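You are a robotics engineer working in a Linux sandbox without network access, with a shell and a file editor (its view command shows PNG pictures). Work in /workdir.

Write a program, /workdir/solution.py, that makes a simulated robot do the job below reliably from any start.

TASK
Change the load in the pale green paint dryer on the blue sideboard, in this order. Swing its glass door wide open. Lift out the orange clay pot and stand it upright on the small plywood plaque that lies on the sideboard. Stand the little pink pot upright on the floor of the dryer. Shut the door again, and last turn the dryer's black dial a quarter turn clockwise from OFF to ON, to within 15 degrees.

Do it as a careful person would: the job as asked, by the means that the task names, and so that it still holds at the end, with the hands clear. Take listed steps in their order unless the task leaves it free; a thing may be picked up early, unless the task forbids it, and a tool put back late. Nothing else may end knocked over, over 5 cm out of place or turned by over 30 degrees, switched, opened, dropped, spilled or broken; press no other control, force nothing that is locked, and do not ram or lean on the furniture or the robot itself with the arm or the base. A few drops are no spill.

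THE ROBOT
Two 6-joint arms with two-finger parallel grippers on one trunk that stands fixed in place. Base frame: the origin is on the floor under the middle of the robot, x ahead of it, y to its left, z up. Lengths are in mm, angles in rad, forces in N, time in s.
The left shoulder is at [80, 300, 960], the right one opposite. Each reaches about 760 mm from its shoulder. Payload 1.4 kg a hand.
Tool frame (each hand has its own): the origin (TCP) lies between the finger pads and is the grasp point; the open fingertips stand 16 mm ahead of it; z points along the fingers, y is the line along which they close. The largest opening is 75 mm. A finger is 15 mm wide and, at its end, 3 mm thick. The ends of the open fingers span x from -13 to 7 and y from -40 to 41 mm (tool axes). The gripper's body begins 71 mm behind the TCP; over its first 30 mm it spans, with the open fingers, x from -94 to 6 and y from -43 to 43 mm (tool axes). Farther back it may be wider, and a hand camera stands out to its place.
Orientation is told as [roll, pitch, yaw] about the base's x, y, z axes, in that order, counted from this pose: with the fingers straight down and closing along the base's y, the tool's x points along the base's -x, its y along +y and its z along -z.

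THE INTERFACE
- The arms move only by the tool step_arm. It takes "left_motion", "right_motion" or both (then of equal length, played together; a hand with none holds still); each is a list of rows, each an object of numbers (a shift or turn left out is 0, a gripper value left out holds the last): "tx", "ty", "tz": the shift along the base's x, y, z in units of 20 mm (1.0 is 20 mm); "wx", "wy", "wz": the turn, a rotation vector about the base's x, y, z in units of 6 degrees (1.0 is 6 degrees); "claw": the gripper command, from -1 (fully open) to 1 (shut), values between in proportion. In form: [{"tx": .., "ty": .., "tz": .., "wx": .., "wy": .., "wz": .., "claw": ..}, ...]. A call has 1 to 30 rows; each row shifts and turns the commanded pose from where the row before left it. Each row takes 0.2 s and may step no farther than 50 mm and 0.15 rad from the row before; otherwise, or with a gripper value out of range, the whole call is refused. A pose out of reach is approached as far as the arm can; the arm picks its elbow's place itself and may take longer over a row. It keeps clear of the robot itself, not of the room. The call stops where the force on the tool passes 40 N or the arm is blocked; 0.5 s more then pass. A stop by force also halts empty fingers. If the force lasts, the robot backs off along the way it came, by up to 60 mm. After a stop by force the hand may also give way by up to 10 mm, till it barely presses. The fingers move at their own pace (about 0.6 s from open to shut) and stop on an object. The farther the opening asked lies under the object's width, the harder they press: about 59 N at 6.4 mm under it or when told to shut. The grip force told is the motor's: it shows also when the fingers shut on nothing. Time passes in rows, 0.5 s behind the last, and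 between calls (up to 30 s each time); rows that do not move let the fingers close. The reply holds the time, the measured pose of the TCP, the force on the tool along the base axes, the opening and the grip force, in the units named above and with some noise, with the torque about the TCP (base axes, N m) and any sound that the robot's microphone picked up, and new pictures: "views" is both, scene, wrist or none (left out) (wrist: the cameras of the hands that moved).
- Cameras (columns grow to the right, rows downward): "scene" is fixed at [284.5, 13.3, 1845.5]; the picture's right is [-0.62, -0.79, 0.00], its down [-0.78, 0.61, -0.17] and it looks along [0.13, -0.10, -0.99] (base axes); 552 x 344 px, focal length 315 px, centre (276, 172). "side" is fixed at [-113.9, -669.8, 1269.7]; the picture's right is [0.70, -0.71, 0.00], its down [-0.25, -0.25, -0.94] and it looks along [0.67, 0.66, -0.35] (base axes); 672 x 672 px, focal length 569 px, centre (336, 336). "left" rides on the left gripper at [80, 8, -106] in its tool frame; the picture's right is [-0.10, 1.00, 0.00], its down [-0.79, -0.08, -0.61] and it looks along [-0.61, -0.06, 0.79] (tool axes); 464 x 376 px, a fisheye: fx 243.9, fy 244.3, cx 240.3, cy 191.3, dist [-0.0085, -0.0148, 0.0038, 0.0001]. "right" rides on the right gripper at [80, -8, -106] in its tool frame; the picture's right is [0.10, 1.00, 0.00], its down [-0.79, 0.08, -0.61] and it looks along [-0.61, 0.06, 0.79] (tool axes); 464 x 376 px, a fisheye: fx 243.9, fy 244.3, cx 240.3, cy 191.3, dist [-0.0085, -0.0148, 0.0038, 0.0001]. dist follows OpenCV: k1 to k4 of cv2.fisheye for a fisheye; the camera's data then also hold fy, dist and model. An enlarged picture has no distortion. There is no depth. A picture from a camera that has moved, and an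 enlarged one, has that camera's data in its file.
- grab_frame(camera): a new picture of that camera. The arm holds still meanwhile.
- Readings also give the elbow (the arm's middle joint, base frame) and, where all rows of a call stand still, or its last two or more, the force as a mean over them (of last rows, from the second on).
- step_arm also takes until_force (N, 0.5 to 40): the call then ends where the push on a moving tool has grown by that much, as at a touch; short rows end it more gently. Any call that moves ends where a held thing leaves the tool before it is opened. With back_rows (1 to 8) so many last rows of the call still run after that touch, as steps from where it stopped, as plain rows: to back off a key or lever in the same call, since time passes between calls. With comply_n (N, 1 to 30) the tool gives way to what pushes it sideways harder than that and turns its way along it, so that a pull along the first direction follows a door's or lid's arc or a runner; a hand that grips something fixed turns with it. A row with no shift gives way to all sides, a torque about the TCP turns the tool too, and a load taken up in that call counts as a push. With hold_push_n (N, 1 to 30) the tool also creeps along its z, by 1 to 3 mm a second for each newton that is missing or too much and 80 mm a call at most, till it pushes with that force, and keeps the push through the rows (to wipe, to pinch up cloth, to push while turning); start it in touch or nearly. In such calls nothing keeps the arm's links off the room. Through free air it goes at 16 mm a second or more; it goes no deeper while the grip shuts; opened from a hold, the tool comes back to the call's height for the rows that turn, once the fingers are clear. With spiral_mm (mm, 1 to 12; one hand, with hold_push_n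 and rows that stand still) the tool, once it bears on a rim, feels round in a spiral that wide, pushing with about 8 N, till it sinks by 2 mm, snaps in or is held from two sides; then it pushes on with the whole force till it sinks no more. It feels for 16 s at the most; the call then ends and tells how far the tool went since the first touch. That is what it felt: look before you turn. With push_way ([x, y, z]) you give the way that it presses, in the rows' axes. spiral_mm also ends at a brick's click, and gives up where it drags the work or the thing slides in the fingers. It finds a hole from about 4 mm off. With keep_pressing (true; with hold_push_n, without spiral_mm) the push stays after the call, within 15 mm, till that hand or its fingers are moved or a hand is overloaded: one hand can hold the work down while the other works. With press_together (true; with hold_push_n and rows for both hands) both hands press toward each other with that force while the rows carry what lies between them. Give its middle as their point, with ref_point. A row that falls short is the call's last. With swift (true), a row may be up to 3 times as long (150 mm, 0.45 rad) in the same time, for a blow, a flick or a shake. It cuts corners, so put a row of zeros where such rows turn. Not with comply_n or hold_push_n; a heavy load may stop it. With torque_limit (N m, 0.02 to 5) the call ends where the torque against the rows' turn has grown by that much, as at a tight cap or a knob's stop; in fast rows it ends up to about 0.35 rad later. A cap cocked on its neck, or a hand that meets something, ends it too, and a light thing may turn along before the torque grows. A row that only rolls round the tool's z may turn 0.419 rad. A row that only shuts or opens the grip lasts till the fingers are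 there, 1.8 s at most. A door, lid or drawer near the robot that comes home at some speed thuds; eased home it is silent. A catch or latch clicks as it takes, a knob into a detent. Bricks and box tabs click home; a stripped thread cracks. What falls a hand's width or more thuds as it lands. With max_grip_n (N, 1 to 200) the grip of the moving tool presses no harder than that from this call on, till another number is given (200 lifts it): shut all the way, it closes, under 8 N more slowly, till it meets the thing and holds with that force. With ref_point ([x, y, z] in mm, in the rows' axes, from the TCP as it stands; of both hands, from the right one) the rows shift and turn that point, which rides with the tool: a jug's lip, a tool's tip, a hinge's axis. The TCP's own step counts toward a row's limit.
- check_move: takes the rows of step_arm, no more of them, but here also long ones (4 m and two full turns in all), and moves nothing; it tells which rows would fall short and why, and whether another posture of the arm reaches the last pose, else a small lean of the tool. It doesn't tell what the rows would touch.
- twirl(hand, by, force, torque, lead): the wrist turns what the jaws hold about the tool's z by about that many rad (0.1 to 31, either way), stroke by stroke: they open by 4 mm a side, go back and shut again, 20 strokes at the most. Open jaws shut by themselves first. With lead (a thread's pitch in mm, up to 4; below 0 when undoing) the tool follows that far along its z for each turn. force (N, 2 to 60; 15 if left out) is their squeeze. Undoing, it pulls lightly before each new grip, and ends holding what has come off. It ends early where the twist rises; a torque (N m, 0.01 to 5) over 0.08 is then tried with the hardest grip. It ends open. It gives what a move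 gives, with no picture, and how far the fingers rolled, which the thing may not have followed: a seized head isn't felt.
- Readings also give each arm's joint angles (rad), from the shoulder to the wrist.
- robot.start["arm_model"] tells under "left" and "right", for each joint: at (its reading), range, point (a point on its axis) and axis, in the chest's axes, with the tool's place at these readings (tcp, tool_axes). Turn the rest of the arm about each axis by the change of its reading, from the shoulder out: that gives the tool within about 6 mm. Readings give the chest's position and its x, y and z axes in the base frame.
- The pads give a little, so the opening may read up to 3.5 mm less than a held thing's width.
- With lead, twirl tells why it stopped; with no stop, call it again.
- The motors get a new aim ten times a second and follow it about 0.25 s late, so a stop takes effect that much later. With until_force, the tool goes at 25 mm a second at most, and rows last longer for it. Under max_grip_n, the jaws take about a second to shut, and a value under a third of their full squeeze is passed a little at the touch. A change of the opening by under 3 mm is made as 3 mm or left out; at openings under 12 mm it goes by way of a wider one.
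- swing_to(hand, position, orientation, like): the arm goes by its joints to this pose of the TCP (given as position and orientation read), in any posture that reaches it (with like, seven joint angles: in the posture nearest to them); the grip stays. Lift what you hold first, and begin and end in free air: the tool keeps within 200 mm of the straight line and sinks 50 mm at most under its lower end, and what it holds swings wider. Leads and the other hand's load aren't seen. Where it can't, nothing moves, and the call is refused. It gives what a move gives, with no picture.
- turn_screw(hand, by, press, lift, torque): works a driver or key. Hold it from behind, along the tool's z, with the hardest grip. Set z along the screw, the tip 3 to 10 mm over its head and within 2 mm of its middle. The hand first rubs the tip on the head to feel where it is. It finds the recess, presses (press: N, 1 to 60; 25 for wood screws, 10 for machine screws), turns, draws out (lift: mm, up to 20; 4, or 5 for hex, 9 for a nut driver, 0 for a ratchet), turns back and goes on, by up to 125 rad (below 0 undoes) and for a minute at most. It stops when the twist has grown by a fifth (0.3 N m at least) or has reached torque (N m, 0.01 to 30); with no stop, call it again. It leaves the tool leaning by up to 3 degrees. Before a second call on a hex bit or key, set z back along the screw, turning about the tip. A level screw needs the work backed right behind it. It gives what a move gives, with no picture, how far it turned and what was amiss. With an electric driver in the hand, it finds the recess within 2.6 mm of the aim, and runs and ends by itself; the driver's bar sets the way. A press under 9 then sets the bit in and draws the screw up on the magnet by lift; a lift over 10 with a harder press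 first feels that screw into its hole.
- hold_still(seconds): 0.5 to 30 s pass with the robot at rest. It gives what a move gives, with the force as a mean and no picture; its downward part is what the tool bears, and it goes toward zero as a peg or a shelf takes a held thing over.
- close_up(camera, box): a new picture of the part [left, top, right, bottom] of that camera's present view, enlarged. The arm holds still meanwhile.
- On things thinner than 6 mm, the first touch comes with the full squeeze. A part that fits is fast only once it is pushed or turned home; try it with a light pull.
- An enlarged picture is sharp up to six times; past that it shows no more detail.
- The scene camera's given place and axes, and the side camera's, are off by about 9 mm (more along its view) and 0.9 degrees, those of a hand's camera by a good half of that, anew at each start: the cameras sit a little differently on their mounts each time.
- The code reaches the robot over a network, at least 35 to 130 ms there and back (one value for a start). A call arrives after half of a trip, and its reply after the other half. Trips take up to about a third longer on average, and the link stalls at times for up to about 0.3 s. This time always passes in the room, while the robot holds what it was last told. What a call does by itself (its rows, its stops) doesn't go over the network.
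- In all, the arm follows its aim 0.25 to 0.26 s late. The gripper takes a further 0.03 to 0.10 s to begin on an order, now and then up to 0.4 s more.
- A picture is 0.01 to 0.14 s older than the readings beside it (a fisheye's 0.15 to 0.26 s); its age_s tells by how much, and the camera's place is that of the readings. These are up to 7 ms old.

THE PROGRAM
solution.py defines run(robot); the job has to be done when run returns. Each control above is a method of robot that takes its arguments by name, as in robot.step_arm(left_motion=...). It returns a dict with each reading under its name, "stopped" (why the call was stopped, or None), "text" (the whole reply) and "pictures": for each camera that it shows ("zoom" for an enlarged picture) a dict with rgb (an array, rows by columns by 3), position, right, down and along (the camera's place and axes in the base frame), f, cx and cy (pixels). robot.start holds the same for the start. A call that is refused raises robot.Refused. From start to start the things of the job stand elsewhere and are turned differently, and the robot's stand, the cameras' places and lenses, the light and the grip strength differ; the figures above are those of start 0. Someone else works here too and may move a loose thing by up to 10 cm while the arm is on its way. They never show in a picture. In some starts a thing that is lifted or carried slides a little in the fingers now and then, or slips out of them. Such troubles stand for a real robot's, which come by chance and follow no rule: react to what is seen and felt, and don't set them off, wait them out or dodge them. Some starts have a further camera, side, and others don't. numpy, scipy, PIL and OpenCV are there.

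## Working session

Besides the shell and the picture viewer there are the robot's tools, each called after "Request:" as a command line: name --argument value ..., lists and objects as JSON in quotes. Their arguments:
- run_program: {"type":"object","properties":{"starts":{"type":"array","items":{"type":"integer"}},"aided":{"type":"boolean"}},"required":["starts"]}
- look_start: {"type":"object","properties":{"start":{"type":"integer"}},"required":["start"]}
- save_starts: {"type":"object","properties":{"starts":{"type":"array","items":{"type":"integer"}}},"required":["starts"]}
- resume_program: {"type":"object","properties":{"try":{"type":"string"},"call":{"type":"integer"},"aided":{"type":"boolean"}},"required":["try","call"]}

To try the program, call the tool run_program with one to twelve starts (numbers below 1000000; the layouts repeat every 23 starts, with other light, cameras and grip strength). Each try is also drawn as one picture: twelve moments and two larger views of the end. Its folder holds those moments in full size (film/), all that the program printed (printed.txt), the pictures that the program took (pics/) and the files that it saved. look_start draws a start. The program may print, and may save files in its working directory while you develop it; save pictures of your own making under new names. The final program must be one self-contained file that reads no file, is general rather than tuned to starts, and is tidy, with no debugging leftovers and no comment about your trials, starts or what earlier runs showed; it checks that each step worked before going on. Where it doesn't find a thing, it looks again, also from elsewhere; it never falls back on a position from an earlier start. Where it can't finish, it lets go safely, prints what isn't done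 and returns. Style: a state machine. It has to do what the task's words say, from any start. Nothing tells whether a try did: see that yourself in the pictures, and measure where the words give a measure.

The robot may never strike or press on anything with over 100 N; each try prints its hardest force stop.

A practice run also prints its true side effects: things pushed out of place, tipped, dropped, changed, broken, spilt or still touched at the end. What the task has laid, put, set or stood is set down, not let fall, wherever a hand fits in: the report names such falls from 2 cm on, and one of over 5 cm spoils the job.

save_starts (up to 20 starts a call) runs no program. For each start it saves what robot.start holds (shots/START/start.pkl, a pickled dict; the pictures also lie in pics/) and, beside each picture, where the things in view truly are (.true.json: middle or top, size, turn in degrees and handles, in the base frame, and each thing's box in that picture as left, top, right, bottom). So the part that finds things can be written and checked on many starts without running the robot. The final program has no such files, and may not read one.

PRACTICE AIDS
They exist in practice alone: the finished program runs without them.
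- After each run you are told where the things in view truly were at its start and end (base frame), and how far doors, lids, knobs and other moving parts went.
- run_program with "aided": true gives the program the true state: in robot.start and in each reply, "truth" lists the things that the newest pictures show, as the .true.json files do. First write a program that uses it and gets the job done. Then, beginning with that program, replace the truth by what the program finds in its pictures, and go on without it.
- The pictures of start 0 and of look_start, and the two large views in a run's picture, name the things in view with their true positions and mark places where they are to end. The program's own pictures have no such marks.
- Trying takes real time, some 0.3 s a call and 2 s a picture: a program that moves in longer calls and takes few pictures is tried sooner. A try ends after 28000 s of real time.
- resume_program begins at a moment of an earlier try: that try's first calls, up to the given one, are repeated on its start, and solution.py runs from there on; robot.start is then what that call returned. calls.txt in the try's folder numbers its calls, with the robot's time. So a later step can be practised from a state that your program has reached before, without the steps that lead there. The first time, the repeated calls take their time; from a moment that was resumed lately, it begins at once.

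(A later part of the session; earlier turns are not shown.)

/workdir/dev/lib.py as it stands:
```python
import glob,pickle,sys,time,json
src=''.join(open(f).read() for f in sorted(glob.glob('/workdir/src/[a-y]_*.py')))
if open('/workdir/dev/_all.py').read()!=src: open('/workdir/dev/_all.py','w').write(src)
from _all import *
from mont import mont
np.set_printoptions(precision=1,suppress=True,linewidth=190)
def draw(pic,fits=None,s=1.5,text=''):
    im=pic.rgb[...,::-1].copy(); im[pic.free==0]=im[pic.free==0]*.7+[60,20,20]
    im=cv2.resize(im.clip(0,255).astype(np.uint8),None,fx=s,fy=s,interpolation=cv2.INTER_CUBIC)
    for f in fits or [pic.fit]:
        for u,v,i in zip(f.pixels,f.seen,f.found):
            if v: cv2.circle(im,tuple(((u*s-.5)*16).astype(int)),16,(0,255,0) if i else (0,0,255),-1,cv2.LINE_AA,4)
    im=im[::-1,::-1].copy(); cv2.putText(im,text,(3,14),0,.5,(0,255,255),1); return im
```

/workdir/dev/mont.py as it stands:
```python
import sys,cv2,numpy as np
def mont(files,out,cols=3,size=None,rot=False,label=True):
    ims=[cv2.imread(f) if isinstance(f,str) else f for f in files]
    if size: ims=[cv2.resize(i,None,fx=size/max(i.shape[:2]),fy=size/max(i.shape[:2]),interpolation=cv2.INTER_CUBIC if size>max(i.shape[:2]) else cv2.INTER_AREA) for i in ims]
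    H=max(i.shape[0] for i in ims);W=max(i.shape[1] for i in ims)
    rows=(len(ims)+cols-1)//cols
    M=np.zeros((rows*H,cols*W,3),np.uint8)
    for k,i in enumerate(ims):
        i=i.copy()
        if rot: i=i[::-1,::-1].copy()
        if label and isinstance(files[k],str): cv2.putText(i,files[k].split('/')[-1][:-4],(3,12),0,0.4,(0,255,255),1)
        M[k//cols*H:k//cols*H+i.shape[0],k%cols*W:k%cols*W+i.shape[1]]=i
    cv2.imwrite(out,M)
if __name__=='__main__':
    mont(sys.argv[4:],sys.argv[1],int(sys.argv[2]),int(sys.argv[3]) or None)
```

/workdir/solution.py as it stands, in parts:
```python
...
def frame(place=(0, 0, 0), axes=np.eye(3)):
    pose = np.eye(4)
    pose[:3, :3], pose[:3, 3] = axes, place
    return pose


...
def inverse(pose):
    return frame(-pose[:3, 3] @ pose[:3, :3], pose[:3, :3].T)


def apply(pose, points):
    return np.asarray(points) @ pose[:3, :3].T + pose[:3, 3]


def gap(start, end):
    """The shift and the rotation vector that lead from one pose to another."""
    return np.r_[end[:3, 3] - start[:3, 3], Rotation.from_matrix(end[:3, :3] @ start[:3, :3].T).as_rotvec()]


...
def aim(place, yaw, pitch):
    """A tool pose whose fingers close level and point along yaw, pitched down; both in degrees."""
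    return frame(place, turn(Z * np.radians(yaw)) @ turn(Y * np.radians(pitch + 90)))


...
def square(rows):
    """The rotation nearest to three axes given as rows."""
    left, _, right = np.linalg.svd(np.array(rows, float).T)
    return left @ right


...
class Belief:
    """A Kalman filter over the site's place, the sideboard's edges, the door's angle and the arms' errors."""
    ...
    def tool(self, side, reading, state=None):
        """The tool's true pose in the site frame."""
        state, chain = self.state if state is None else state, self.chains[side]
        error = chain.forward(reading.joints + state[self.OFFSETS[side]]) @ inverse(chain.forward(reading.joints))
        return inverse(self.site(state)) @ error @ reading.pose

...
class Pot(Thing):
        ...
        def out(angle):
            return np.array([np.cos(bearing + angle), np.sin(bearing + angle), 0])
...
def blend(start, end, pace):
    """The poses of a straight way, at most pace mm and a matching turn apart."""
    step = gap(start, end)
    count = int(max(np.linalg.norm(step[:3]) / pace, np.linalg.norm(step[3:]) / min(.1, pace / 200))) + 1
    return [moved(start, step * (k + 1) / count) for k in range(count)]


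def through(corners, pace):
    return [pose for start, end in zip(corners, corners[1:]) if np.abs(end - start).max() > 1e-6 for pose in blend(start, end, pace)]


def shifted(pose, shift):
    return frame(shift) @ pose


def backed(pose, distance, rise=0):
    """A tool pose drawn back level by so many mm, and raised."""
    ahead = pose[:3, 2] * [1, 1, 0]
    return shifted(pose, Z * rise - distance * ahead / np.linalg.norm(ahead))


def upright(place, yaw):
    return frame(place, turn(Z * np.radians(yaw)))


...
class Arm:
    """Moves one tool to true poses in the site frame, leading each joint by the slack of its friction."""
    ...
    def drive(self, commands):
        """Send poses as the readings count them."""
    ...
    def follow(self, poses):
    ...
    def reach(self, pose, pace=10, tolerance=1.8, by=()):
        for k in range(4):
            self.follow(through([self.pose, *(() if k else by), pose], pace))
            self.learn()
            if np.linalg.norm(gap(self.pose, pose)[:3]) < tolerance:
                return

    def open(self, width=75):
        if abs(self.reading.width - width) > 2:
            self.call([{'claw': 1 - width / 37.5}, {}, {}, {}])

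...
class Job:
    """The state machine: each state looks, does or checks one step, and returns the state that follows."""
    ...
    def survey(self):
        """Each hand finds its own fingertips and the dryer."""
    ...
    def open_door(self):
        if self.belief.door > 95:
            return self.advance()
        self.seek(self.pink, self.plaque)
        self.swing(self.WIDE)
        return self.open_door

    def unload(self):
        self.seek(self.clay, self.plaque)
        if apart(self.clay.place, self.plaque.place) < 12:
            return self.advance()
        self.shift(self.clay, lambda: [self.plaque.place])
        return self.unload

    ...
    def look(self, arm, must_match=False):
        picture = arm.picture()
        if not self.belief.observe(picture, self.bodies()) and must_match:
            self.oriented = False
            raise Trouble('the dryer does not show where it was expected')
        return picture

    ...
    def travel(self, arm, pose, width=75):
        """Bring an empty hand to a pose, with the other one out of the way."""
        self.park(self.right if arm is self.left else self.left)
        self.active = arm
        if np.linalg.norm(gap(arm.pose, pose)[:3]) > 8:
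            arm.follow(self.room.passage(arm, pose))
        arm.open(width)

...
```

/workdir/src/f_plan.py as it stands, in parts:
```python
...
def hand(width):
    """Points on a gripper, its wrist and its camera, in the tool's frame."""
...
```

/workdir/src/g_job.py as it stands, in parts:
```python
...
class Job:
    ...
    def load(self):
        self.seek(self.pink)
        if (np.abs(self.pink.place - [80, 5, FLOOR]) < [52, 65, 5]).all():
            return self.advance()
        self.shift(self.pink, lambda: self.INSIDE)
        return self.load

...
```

```bash
cd /workdir; grep -v "  miss" runs/014_start22/notes.txt | sed -n 10,75p | cut -c1-170; grep -v "  miss" runs/014_start21/notes.txt | sed -n 38,75p | cut -c1-170
```

```text
[21 49s] == open_door
[21 49s] == unload
[25 59s] look left 230 279 [-120.1   14.3  100.4] w 75.0 F [0.1 0.2 1.4] door 106.1 105.5
[25 59s]    sight orange pot [48.5  0.8 20.1] true [50.  0. 20.] err [-1.5  0.8  0.1]
[25 59s] take right orange pot [48.5  0.8 20.1] 88/y7/p27/h28/r0/a4
[28 71s] look right 169 208 [-29.2 -13.   98.6] w 75.0 F [-4.9 -4.2  0.8] door 106.1 105.5
[28 71s]    sight orange pot [53.9  0.9 18.5] true [50.  0. 20.] err [ 3.9  0.9 -1.5]
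[30 75s] look right 88 137 [ 5.6 -4.  55.6] w 75.0 F [-6.  -3.2  0.6] door 106.1 105.5
[30 75s]    sight orange pot [52.   0.6 19.2] true [50.  0. 20.] err [ 2.   0.6 -0.8]
[35 82s] close 62.9
[40 87s] look right 72 86 [49.4 -1.5 47. ] w 62.9 F [-1.4 -0.3 -2.6] door 106.1 105.5
[40 87s]    held [20.   0.3 12.7] at [51.1 -1.1 23.3] lean [-0.3  0.4] true [49. -1. 23.] 0
[42 92s] look right 116 148 [-78.7 -20.   42.8] w 63.2 F [ 3.5  2.4 -2.4] door 106.0 105.5
[42 92s] SLID orange pot [15.6 -0.1  9.4 -0.  -1.4 -0. ] err [1.2 0.8 3. ]
[42 92s]    held [35.6  0.3 22.1] at [-75.8 -19.2   1. ] lean [-1.7 -0.6] true [-77. -20.  -2.] 3
[44 97s] look right 116 165 [ -73.8 -176.7   54.3] w 63.2 F [ 4.2  1.6 -3.3] door 106.0 105.5
[44 97s]    held [35.4  0.1 21.5] at [ -72.6 -176.9   12.8] lean [-1.3  0.3] true [ -74. -178.   12.] 1
[44 97s]    sight pink pot [  43.7 -267.6   -0. ] true [  44. -268.    0.] err [-0.3  0.4 -0. ]
[46 102s] look right 101 127 [ -68.  -331.3   54.3] w 63.2 F [-4.1  0.2  0.8] door 106.0 105.5
[46 102s]    held [33.8 -0.2 23.8] at [ -64.9 -332.    13.1] lean [-3.8  0.4] true [ -67. -332.   10.] 3
[46 102s]    sight pink pot [  44.2 -268.3   -0.1] true [  44. -268.    0.] err [ 0.2 -0.3 -0.1]
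[46 102s]    sight plaque [ -63.4 -426.5    7.4] true [ -63.2 -427.     6. ] err [-0.2  0.5  1.4]
[48 105s] look right 80 99 [ -66.8 -368.1   55.2] w 63.2 F [-4.1  0.8  1.5] door 106.0 105.5
[48 105s]    held [33.3  0.1 23.6] at [ -66.9 -368.    14.4] lean [0.2 0. ] true [ -66. -367.   13.] 2
[48 105s]    sight pink pot [  42.9 -269.2    0.1] true [  44. -268.    0.] err [-1.1 -1.2  0.1]
[48 105s]    sight plaque [ -64.3 -426.9    7.3] true [ -63.2 -427.     6. ] err [-1.1  0.1  1.3]
[50 108s] look right 73 89 [ -64.1 -427.1   57.3] w 63.2 F [-4.4  1.4  0.1] door 106.0 105.5
[50 108s]    held [33.8 -0.  23.2] at [ -64.9 -426.9   16.3] lean [-0.8  0.2] true [ -63. -426.   14.] 2
[50 108s]    sight pink pot [  41.6 -270.2    0.2] true [  44. -268.    0.] err [-2.4 -2.2  0.2]
[50 108s]    sight plaque [ -64.  -427.8    6.7] true [ -63.2 -427.     6. ] err [-0.8 -0.8  0.7]
[50 108s] let_go [ -64.9 -426.9   16.3] [-4.4  1.4  0.1]
[54 115s] look right 154 177 [-132.4 -408.9  111.9] w 75.0 F [ 2.6 -0.3 -0.9] door 106.0 105.5
[54 115s]    sight orange pot [ -61.7 -426.8    4.8] true [ -62. -426.    6.] err [ 0.3 -0.8 -1.2]
[54 115s]    sight plaque None true [ -63.2 -427.     6. ] err None
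[54 115s] == unload
[56 118s] look right 162 180 [-158.8 -405.3  127.2] w 75.0 F [-3.4  0.9 -1. ] door 106.0 105.5
[56 118s]    sight plaque [322.4 -33.7   6.4] true [ -63.2 -427.     6. ] err [385.6 393.3   0.4]
[56 118s] take right orange pot [ -61.7 -426.8    4.8] 9/y-14/p37/h29/r0/a4
[58 126s] look right 126 139 [-134.6 -410.2   92.6] w 75.0 F [ 1.  -1.   1.2] door 106.0 105.5
[58 126s]    sight orange pot [ -60.9 -426.5    4.6] true [ -62. -426.    6.] err [ 1.1 -0.5 -1.4]
[60 129s] look right 96 113 [-103.  -416.7   47.7] w 75.0 F [-2.7  0.1  0.8] door 106.0 105.5
[60 129s]    sight orange pot [ -61.2 -426.3    5.5] true [ -62. -426.    6.] err [ 0.8 -0.3 -0.5]
[64 136s] close 62.0
[67 139s] look right 76 87 [ -62.2 -426.4   39.9] w 62.0 F [ 3.1 -1.  -3.5] door 105.9 105.5
[67 139s]    held [24.8 -0.3 16.1] at [ -64.5 -426.2   10.5] lean [0.  0.1] true [ -63. -426.   11.] 0
[67 139s]    sight pink pot [  42.1 -269.8   -0.2] true [  44. -268.    0.] err [-1.9 -1.8 -0.2]
[69 144s] look right 124 176 [ -75.2 -295.9   42.8] w 62.0 F [ 4.1 -0.1 -2. ] door 105.9 105.5
[69 144s]    held [23.2 -0.6 17.4] at [ -75.5 -296.6   13.8] lean [-0.9  0.1] true [ -77. -297.   14.] 0
[69 144s]    sight pink pot None true [  44. -268.    0.] err None
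[71 149s] look right 120 147 [ -83.3 -160.8   34.2] w 62.0 F [-5.5 -0.5  0.1] door 106.0 105.5
[71 149s]    held [23.1 -0.7 16.4] at [ -85. -162.    6.] lean [-2.1 -0.2] true [ -86. -162.    4.] 2
[71 149s]    sight pink pot [  44.3 -266.6   -0.5] true [  44. -268.    0.] err [ 0.3  1.4 -0.5]
[73 152s] look right 100 127 [-64.7 -74.3  44. ] w 62.0 F [-5.4 -2.9 -0.1] door 105.9 105.5
[73 152s]    held [22.5 -0.2 16.9] at [-66.8 -75.2  16. ] lean [1.2 0.4] true [-65. -75.  12.] 4
[75 155s] look right 111 139 [-53.2 -18.4  38.7] w 62.0 F [-4.7 -2.5 -0.1] door 105.9 105.5
[75 155s]    held [22.7  0.1 17.5] at [-54.5 -19.   10. ] lean [0.9 0.6] true [-53. -19.   7.] 3
[75 155s] let_go [-54.5 -19.   10. ] [-4.7 -2.5 -0.1]
[79 162s] look right 149 210 [-125.6  -45.7   85.5] w 75.0 F [ 4.5  1.7 -0.8] door 105.9 105.5
[79 162s]    sight orange pot [-53.  -18.1  -0.3] true [-53. -18.   0.] err [ 0.  -0.1 -0.3]
[79 162s] == unload
[79 162s] take right orange pot [-53.  -18.1  -0.3] 16/y27/p37/h29/r0/a4
[81 168s] look right 162 223 [-122.5  -51.    86.5] w 75.0 F [ 2.9  2.9 -1.5] door 105.9 105.5
[81 168s]    sight orange pot [-52.7 -18.1  -0.5] true [-53. -18.   0.] err [ 0.3 -0.1 -0.5]
[84 172s] look right 134 168 [-92.5 -39.1  41.4] w 75.0 F [-0.5  0.4  0.9] door 105.9 105.5
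[84 172s]    sight orange pot [-52.9 -18.4  -0.2] true [-53. -18.   0.] err [ 0.1 -0.4 -0.2]
[88 179s] close 62.6
[52 117s] look right 115 146 [-53.8 -23.   31.9] w 62.6 F [-0.2  0.4 -2.5] door 104.3 103.3
[52 117s]    held [22.7  0.2 17.6] at [-53.6 -22.7   3.2] lean [-0.5 -0. ] true [-54. -23.   3.] 0
[52 117s]    sight pink pot None true [ -78. -168.    0.] err None
[54 123s] look right 181 210 [ -79.6 -139.6   84. ] w 62.6 F [ 4.7  2.1 -1. ] door 104.4 103.3
[54 123s]    held [22.2 -0.1 17.8] at [ -79.1 -139.3   55.5] lean [-0.4 -0.3] true [ -79. -140.   55.] 1
[54 123s]    sight pink pot [ -78.  -167.2   -0.6] true [ -78. -168.    0.] err [ 0.   0.8 -0.6]
[56 128s] look right 110 142 [ -61.2 -290.3   43.2] w 62.6 F [ 4.5  0.  -1.5] door 104.3 103.3
[56 128s]    held [22.3 -0.4 18.3] at [ -60.4 -290.6   14.4] lean [-0.3  0. ] true [ -62. -291.   14.] 1
[56 128s]    sight pink pot [ -79.7 -169.9    0.9] true [ -78. -168.    0.] err [-1.7 -1.9  0.9]
[58 133s] look right 87 107 [ -49.3 -439.8   42.6] w 62.6 F [-4.4 -0.4  1.1] door 104.4 103.3
[58 133s]    held [22.  -0.4 18.4] at [ -48.9 -439.9   13.9] lean [ 1.4 -0.8] true [ -49. -439.   12.] 2
[58 133s]    sight plaque [ -39.3 -499.4    7. ] true [ -37.3 -500.1    6. ] err [-2.   0.7  1. ]
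[60 137s] look right 63 84 [ -42.1 -497.6   43.6] w 62.6 F [-3.9  0.4 -0.1] door 104.4 103.3
[60 137s]    held [21.6 -0.6 18.6] at [ -41.1 -498.5   15.1] lean [ 0.3 -0. ] true [ -41. -497.   14.] 1
[60 137s]    sight plaque [ -38.6 -500.4    6.5] true [ -37.3 -500.1    6. ] err [-1.3 -0.2  0.5]
[60 137s] let_go [ -41.1 -498.5   15.1] [-3.9  0.4 -0.1]
[64 144s] look right 112 130 [-111.4 -478.    98.2] w 74.6 F [ 4.4 -1.6  0.2] door 104.4 103.3
[64 144s]    sight orange pot [ -40.9 -497.7    6. ] true [ -41. -498.    6.] err [ 0.1  0.3 -0. ]
[64 144s]    sight plaque None true [ -37.4 -500.2    6. ] err None
[64 144s] == unload
[66 147s] look right 131 154 [-129.9 -473.3  135.8] w 74.6 F [ 2.3  0.  -1.4] door 104.4 103.3
[66 147s]    sight plaque None true [ -37.4 -500.2    6. ] err None
[68 149s] look right 159 181 [-145.7 -453.   159.3] w 74.6 F [ 0.9 -1.3 -1.6] door 104.4 103.3
[68 149s]    sight plaque [ -40.7 -481.4    6.3] true [ -37.4 -500.2    6. ] err [-3.4 18.7  0.3]
[68 149s] take right orange pot [ -40.9 -497.7    6. ] 15/y-15/p37/h29/r0/a4
[70 152s] look right 118 135 [-115.3 -473.9   91.1] w 74.6 F [-0.1 -0.1  0.7] door 104.4 103.3
[70 152s]    sight orange pot [ -41.2 -498.2    6. ] true [ -41. -498.    6.] err [-0.2 -0.2 -0. ]
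[72 156s] look right 94 113 [ -82.8 -486.8   49.2] w 74.6 F [-3.5  1.6  1.5] door 104.4 103.3
[72 156s]    sight orange pot [ -40.5 -498.1    6.1] true [ -41. -498.    6.] err [ 0.5 -0.1  0.1]
[76 162s] close 62.7
[78 164s] look right 63 86 [ -44.5 -498.4   37.5] w 62.7 F [ 0.4 -0.2 -3.3] door 104.4 103.3
[78 164s]    held [21.4  0.3 18.6] at [ -43.1 -498.7    9.2] lean [ 2.2 -0.5] true [ -43. -498.    9.] 1
[78 164s]    sight plaque [ -39.1 -482.1    6.3] true [ -37.4 -500.2    6. ] err [-1.7 18.   0.3]
[80 167s] look right 68 91 [ -44.  -483.8   45.1] w 62.7 F [ 4.2 -1.9 -2.8] door 104.4 103.3
[80 167s]    held [20.4  0.1 19. ] at [ -40.7 -484.6   17.5] lean [-0.8  0.1] true [ -42. -484.   16.] 1
[80 167s]    sight plaque [ -37.3 -499.6    6.5] true [ -37.4 -500.2    6. ] err [0.  0.6 0.5]
[82 170s] look right 63 85 [ -41.5 -495.6   42.1] w 62.7 F [-5.   1.6  0.4] door 104.4 103.3
[82 170s]    held [20.3 -0.  18.8] at [ -39.  -496.3   14.6] lean [ 0.2 -0.1] true [ -39. -495.   14.] 0
```

```bash
cd /workdir; cat src/[a-f]_*.py > solution.py; cat >> solution.py <<'EOF'

import pickle
def run(robot):
    b = Belief(robot.start); R = Arm(robot, 'right', b); out = []
    cam = robot.start['pictures']['side']; C = frame(cam['position'], square([cam['right'], cam['down'], cam['along']]))
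    for place, yaw, pitch, roll in (([400, -330, 1200], -38, 0, 0), ([400, -330, 1200], -38, 0, 90), ([400, -330, 1200], -38, 0, -90), ([400, -330, 1200], -38, 0, -45), ([400, -330, 1200], -38, 0, 45)):
        pose = aim(place, yaw, pitch) @ upright([0, 0, 0], roll)
        pose[:3, 3] += (pose[:3, 0] - aim(place, yaw, pitch)[:3, 0]) * 44
        try: R.drive(blend(R.command, pose, 30))
        except Trouble as t: print(t)
        p = apply(inverse(C), apply(R.reading.pose, [-25, 0, -95])); u = p[:2] / p[2] * cam['f'] + [cam['cx'], cam['cy']]
        r = robot.close_up(camera='side', box=[int(u[0] - 140), int(u[1] - 140), int(u[0] + 140), int(u[1] + 140)])
        out.append((R.reading.pose, r['pictures']['zoom'], R.reading.joints))
    pickle.dump(out, open('hand.pkl', 'wb'))
    print(robot.start['arm_model']['right'])
EOF
```

```text
(no output)
```

Request:
run_program --starts '[0]' --aided true

```text
start 0: the program ran to its end; ended at 21 s after 10 calls; force stops 0; side effects: none; picture: runs/015_start0/film.png
truly, at the start (base frame, mm): dryer door middle [632.0, 4.0, 906.0], turned to 0.0 degrees (shut 0.0, open 110.0); spare clay pot middle [690.0, 0.0, 848.0], turned 90.0 degrees; spare plaque middle [584.0, -412.0, 803.0], turned -54.0 degrees; painted mini pot middle [608.0, -244.0, 820.0], turned 17.0 degrees; dryer dial middle [631.0, -130.0, 880.0], turned to 0.0 degrees (shut 0.0, open 90.0)
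truly, at the end (base frame, mm): dryer door middle [632.0, 4.0, 906.0], turned to 0.0 degrees (shut 0.0, open 110.0); spare clay pot middle [690.0, 0.0, 848.0], turned 90.0 degrees; spare plaque middle [584.0, -412.0, 803.0], turned -54.0 degrees; painted mini pot middle [608.0, -244.0, 820.0], turned 17.0 degrees; dryer dial middle [631.0, -130.0, 880.0], turned to 0.0 degrees (shut 0.0, open 90.0)
truly, parts that move: dryer door turns from 0 (shut) to 110 (open) degrees: 0 at the start, 0 to 0 on the way, 0 at the end; dryer dial turns from 0 (shut) to 90 (open) degrees: 0 at the start, 0 to 0 on the way, 0 at the end
the right hand was stopped: right hand out of reach, approached as far as the arm can
{'at': [0.40945, 0.05812, 0.0, 1.55701, 1.5235, 1.57499, 0.40579], 'range': [[-2.58309, 3.01942], [-1.53589, 2.05949], [0.0, 0.0], [0.03491, 3.05433], [-1.53589, 1.53589], [0.03491, 3.10669], [-2.05949, 2.05949]], 'point': [[60.0, -300.0, -40.9], [78.3, -292.0, 0.0], [78.3, -292.0, 0.0], [92.4, -285.9, 263.6], [319.4, -187.4, 312.6], [355.8, -171.6, 238.7], [319.8, -187.5, 203.3]], 'axis': [[0.0, 0.0, 1.0], [-0.398, 0.9174, 0.0], [0.0, 0.0, 0.0], [-0.398, 0.9174, 0.0], [-0.398, 0.9174, 0.0], [-0.9174, -0.398, -0.0029], [0.0043, -0.0027, -1.0]], 'slides': [False, False, False, False, False, False, False], 'tcp': [276.3, -188.0, 72.1], 'tool_axes': [[-1.0, -0.0035, -0.0043], [-0.0035, 1.0, -0.0027], [0.0043, -0.0027, -1.0]]}
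```

```bash
cd /workdir/dev; cat > t22.py <<'EOF'
from lib import *
out=pickle.load(open('../runs/015_start0/hand.pkl','rb')); ims=[]
for k,(pose,z,q) in enumerate(out):
    im=z['rgb'][...,::-1].astype(np.float32); im=(255*(im/255)**.55).astype(np.uint8); im=np.ascontiguousarray(im)
    C=frame(z['position'],square([z['right'],z['down'],z['along']])); print(im.shape,z['f'],q,apply(inverse(pose),C[:3,3]))
    cv2.imwrite(f'h{k}.png',cv2.resize(im,(900,900),interpolation=cv2.INTER_CUBIC)); ims.append(cv2.resize(im,(640,640),interpolation=cv2.INTER_AREA))
cv2.imwrite('a.png',np.vstack([np.hstack(ims[:3]),np.hstack(ims[3:]+[ims[0]*0])]))
EOF
python t22.py
```

```text
(672, 672, 3) 1366.5 [ 0.3 -0.5  2.1 -0.   2.6 -0. ] [ -65.2 -584.2 -204.2]
(672, 672, 3) 1366.5 [ 0.3 -0.5  2.1 -0.   2.6  1.6] [-627.8   21.8 -197.3]
(672, 672, 3) 1366.5 [ 0.3 -0.5  2.2 -0.2  2.6  2.1] [-525.5  324.3 -190.3]
(672, 672, 3) 1366.5 [ 0.3 -0.5  2.1 -0.   2.6 -0.8] [ 343.5 -434.  -195. ]
(672, 672, 3) 1366.5 [ 0.3 -0.5  2.1 -0.   2.5  0.8] [-471.9 -394.6 -200.2]
```

View /workdir/dev/a.png

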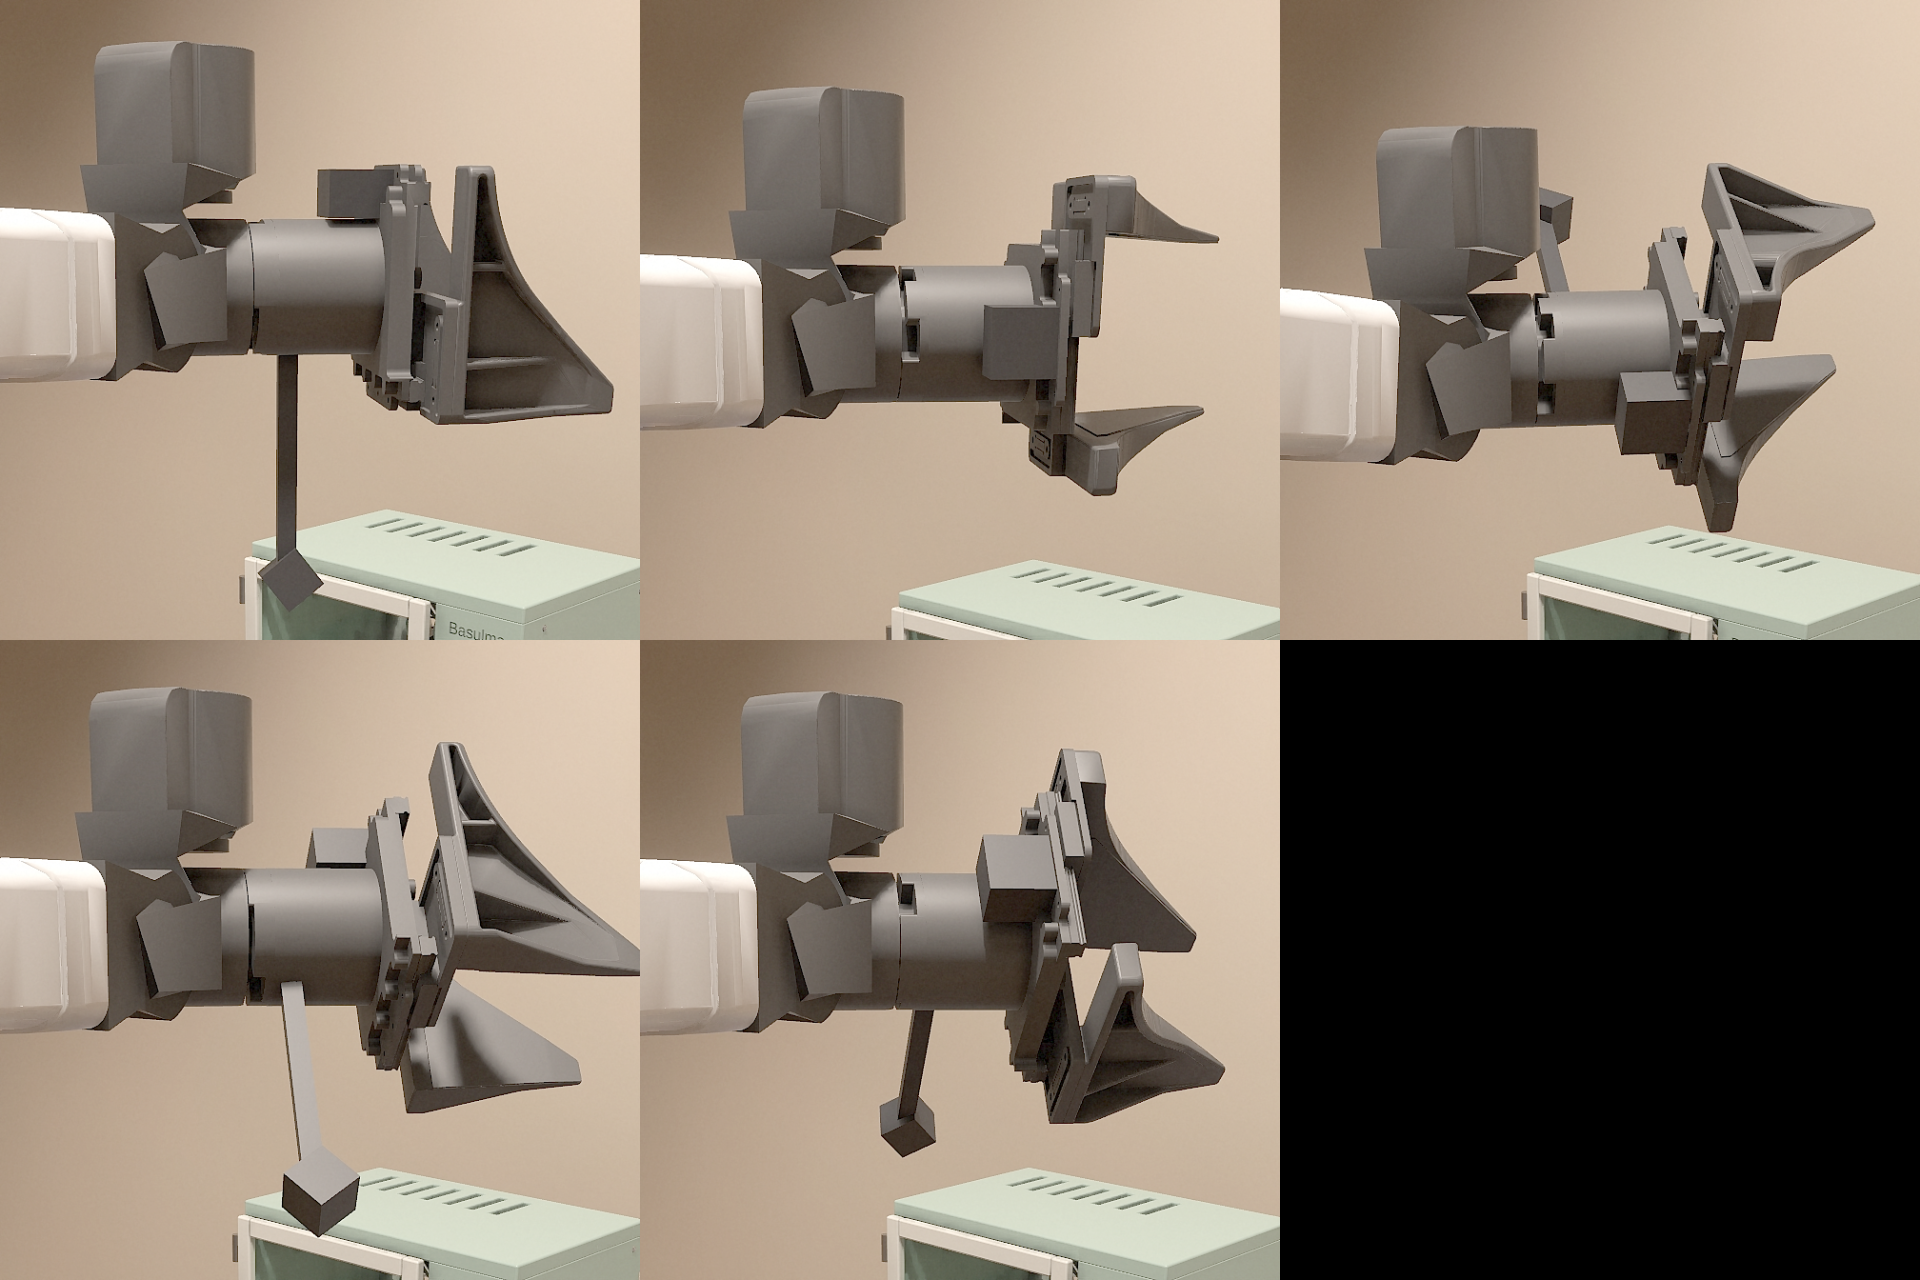

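```bash
cd /workdir; cat src/[a-g]_*.py > solution.py; cat >> solution.py <<'EOF'

import pickle
def run(robot):
    j = Job(robot); j.survey(); j.open_door()
    while j.done < 1: j.open_door()
    for _ in range(4):
        if j.done < 2: j.unload()
    out = []
    L, R = j.left, j.right
    for arm, place, yaw, pitch, ways in ((L, [80, 5, 62], 0, 18, (Z, -Z, X, Y, -Y)), (L, [80, -10, 62], -20, 18, (-Y, X)), (L, [90, 5, 72], -5, 13, (Z, -Z, X)),
                                         (L, [70, 5, 52], -5, 25, (Z, X)), (L, [60, -15, 55], -32, 22, (-Y,)), (R, [80, 20, 62], 20, 18, (Y, X, Z))):
        P = aim(place, yaw, pitch)
        try:
            j.travel(arm, backed(P, 130, 40), 70); j.look(arm)
            arm.reach(backed(P, 60), by=[backed(P, 95, 12)]); j.look(arm)
            for way in ways:
                arm.reach(P); j.look(arm); arm.reach(P); rows = []; f0 = None
                for k in range(1, 30):
                    goal = shifted(P, way * 2.5 * k); arm.follow([goal]); lag = np.abs(arm.goal - arm.reading.joints)
                    rows.append((arm.pose, goal, arm.reading.force, arm.reading))
                    if (goal - arm.pose)[:3, 3] @ way > 7.5 or np.linalg.norm(gap(arm.pose, goal)[3:]) > .07: break
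                j.look(arm)
                out.append((arm.side, place, yaw, pitch, way, [(j.belief.tool(arm.side, r[3]), r[1], r[2]) for r in rows], j.belief.state.copy()))
            arm.reach(P); arm.follow(through([arm.pose, backed(P, 60), backed(P, 95, 12), backed(P, 130, 40)], 10))
        except Trouble as t: print(place, yaw, pitch, t)
    pickle.dump(out, open('probe.pkl', 'wb'))
EOF
```

```text
(no output)
```

Request:
run_program --starts '[20]' --aided true

```text
start 20: the program crashed; ended at 269 s after 207 calls; force stops 0; side effects: paint dryer is still touched; picture: runs/016_start20/film.png
truly, at the start (base frame, mm): dryer door middle [632.0, 104.0, 906.0], turned to 0.0 degrees (shut 0.0, open 110.0); spare clay pot middle [690.0, 100.0, 848.0], turned 90.0 degrees; spare plaque middle [586.0, -194.0, 803.0], turned 101.0 degrees; painted mini pot middle [568.0, -30.0, 820.0], turned -12.0 degrees; dryer dial middle [631.0, -30.0, 880.0], turned to 0.0 degrees (shut 0.0, open 90.0)
truly, at the end (base frame, mm): dryer door middle [608.0, 290.0, 906.0], turned to 110.0 degrees (shut 0.0, open 110.0); spare clay pot middle [583.0, -194.0, 834.0], turned 46.0 degrees; spare plaque middle [586.0, -194.0, 803.0], turned 101.0 degrees; painted mini pot middle [568.0, -30.0, 820.0], turned -12.0 degrees; paint dryer top [752.0, 114.0, 820.0], turned 79.0 degrees; dryer dial middle [648.0, -3.0, 880.0], turned to 0.0 degrees (shut 0.0, open 90.0); dryer fan middle [843.0, 95.0, 910.0], turned to -3.5 degrees (shut 0.0, open 360.0); paint dryer middle [761.0, 80.0, 902.0], turned -101.0 degrees; paint dryer cord middle [933.0, -83.0, 826.0]; paint dryer plug middle [985.0, -100.0, 940.0], turned -90.0 degrees; UV resin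 lamp middle [760.0, -330.0, 850.0], turned -90.0 degrees; lamp tray middle [727.0, -330.0, 821.0], slid to 0.0 (shut 0.0, open 115.0)
truly, parts that move: dryer door turns from 0 (shut) to 110 (open) degrees: 0 at the start, 0 to 110 on the way, 110 at the end; dryer dial turns from 0 (shut) to 90 (open) degrees: 0 at the start, 0 to 0 on the way, 0 at the end; lamp start key slides from 0 (shut) to 3 (open) mm: -0 at the start, -0 to -0 on the way, -0 at the end; lamp tray slides from 0 (shut) to 115 (open) mm: 0 at the start, 0 to 0 on the way, 0 at the end; dryer fan turns from 0 (shut) to 360 (open) degrees: 0 at the start, -3.5 to 0 on the way, -3.5 at the end; left sideboard door turns from 0 (shut) to 108 (open) degrees: 0 at the start, 0 to 0 on the way, 0 at the end; top sideboard drawer slides from 0 (shut) to 348 (open) mm: 0 at the start, 0 to 0 on the way, 0 at the end
[80, 5, 62] 0 18 the left hand was stopped: stopped in row 2 (left hand): the arm was blocked (forearm on something outside); the commanded pose is now the measured one
[80, -10, 62] -20 18 the left hand was stopped: stopped in row 2 (left hand): the arm was blocked (forearm on something outside); the commanded pose is now the measured one
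Traceback (most recent call last):
  File "solution.py", line 1377, in run
    j.look(arm)
    ~~~~~~^^^^^
  File "solution.py", line 1140, in look
    if not self.belief.observe(picture, self.bodies()) and must_match:
           ~~~~~~~~~~~~~~~~~~~^^^^^^^^^^^^^^^^^^^^^^^^
  File "solution.py", line 521, in observe
    fit = matcher.fit(self.state, self.cover, 1.5)
  File "solution.py", line 330, in fit
    state = self.search(prior, cover) if start is None else start
            ~~~~~~~~~~~^^^^^^^^^^^^^^
  File "solution.py", line 307, in search
    places, normals, colours, jacobian = self.linearise(state)
                                         ~~~~~~~~~~~~~~^^^^^^^
  File "solution.py", line 287, in linearise
    parts = self.edges(state)
  File "solution.py", line 520, in <lambda>
    matcher = Matcher(picture, poses, lambda state: self.visible(self.camera(picture, state)[:3, 3], state, sideboard), self.steps)
                                                    ~~~~~~~~~~~~^^^^^^^^^^^^^^^^^^^^^^^^^^^^^^^^^^^^^^^^^^^^^^^^^^^^^^
  File "solution.py", line 496, in visible
    parts = [body_edges(eye, angle < 25), door_edges(apply(to_door, eye), angle < 25),
             ~~~~~~~~~~^^^^^^^^^^^^^^^^^
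  File "solution.py", line 384, in body_edges
    box = outline(BODY, eye, GREEN, ROUNDING)
  File "solution.py", line 372, in outline
    return np.vstack(edges)
           ~~~~~~~~~^^^^^^^
ValueError: need at least one array to concatenate
```

View /workdir/runs/016_start20/film.png

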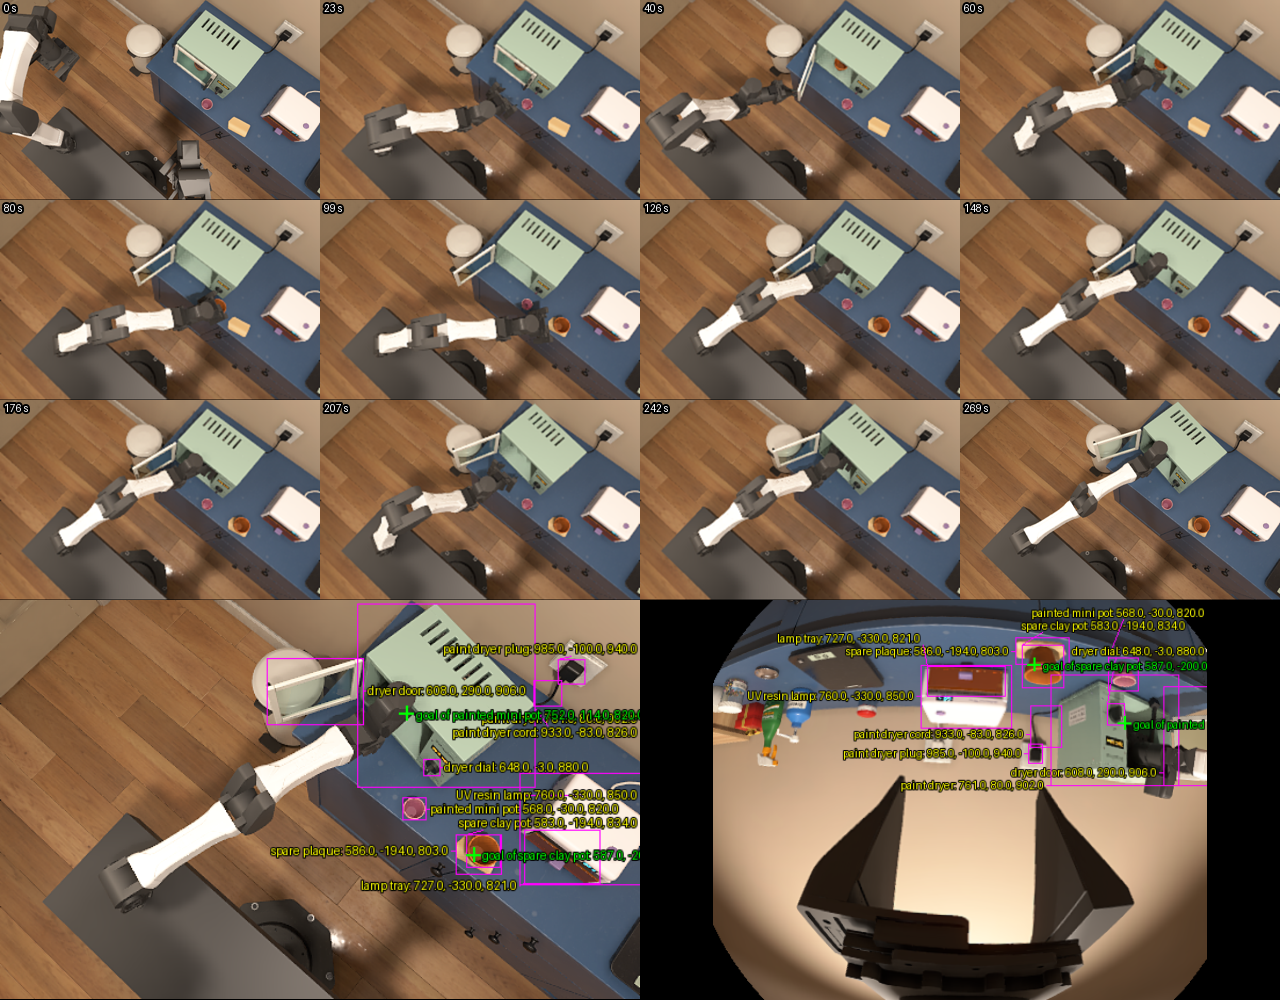

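```bash
cd /workdir; ls runs/016_start20 runs/016_start20/pics | head -30; sed -n 50,135p runs/016_start20/calls.txt | cut -c1-150 | awk 'NR%6==0'
```

```text
runs/016_start20:
calls.txt
film
film.png
pics
printed.txt
solution.py

runs/016_start20/pics:
000_left.json
000_left.png
000_right.json
000_right.png
000_scene.json
000_scene.png
000_side.json
000_side.png
002_left.json
002_left.png
005_right.json
005_right.png
009_right.json
009_right.png
014_left.json
014_left.png
016_left.json
016_left.png
027_left.json
027_left.png
032_left.json
55 112.9 s step_arm
61 118.5 s step_arm
67 124.2 s step_arm
73 129.9 s step_arm
79 135.6 s step_arm
85 141.2 s step_arm
91 147.0 s step_arm
97 157.2 s step_arm
103 164.1 s step_arm
109 169.8 s step_arm
115 175.6 s step_arm
121 181.3 s step_arm
127 187.7 s step_arm
133 193.5 s step_arm
```

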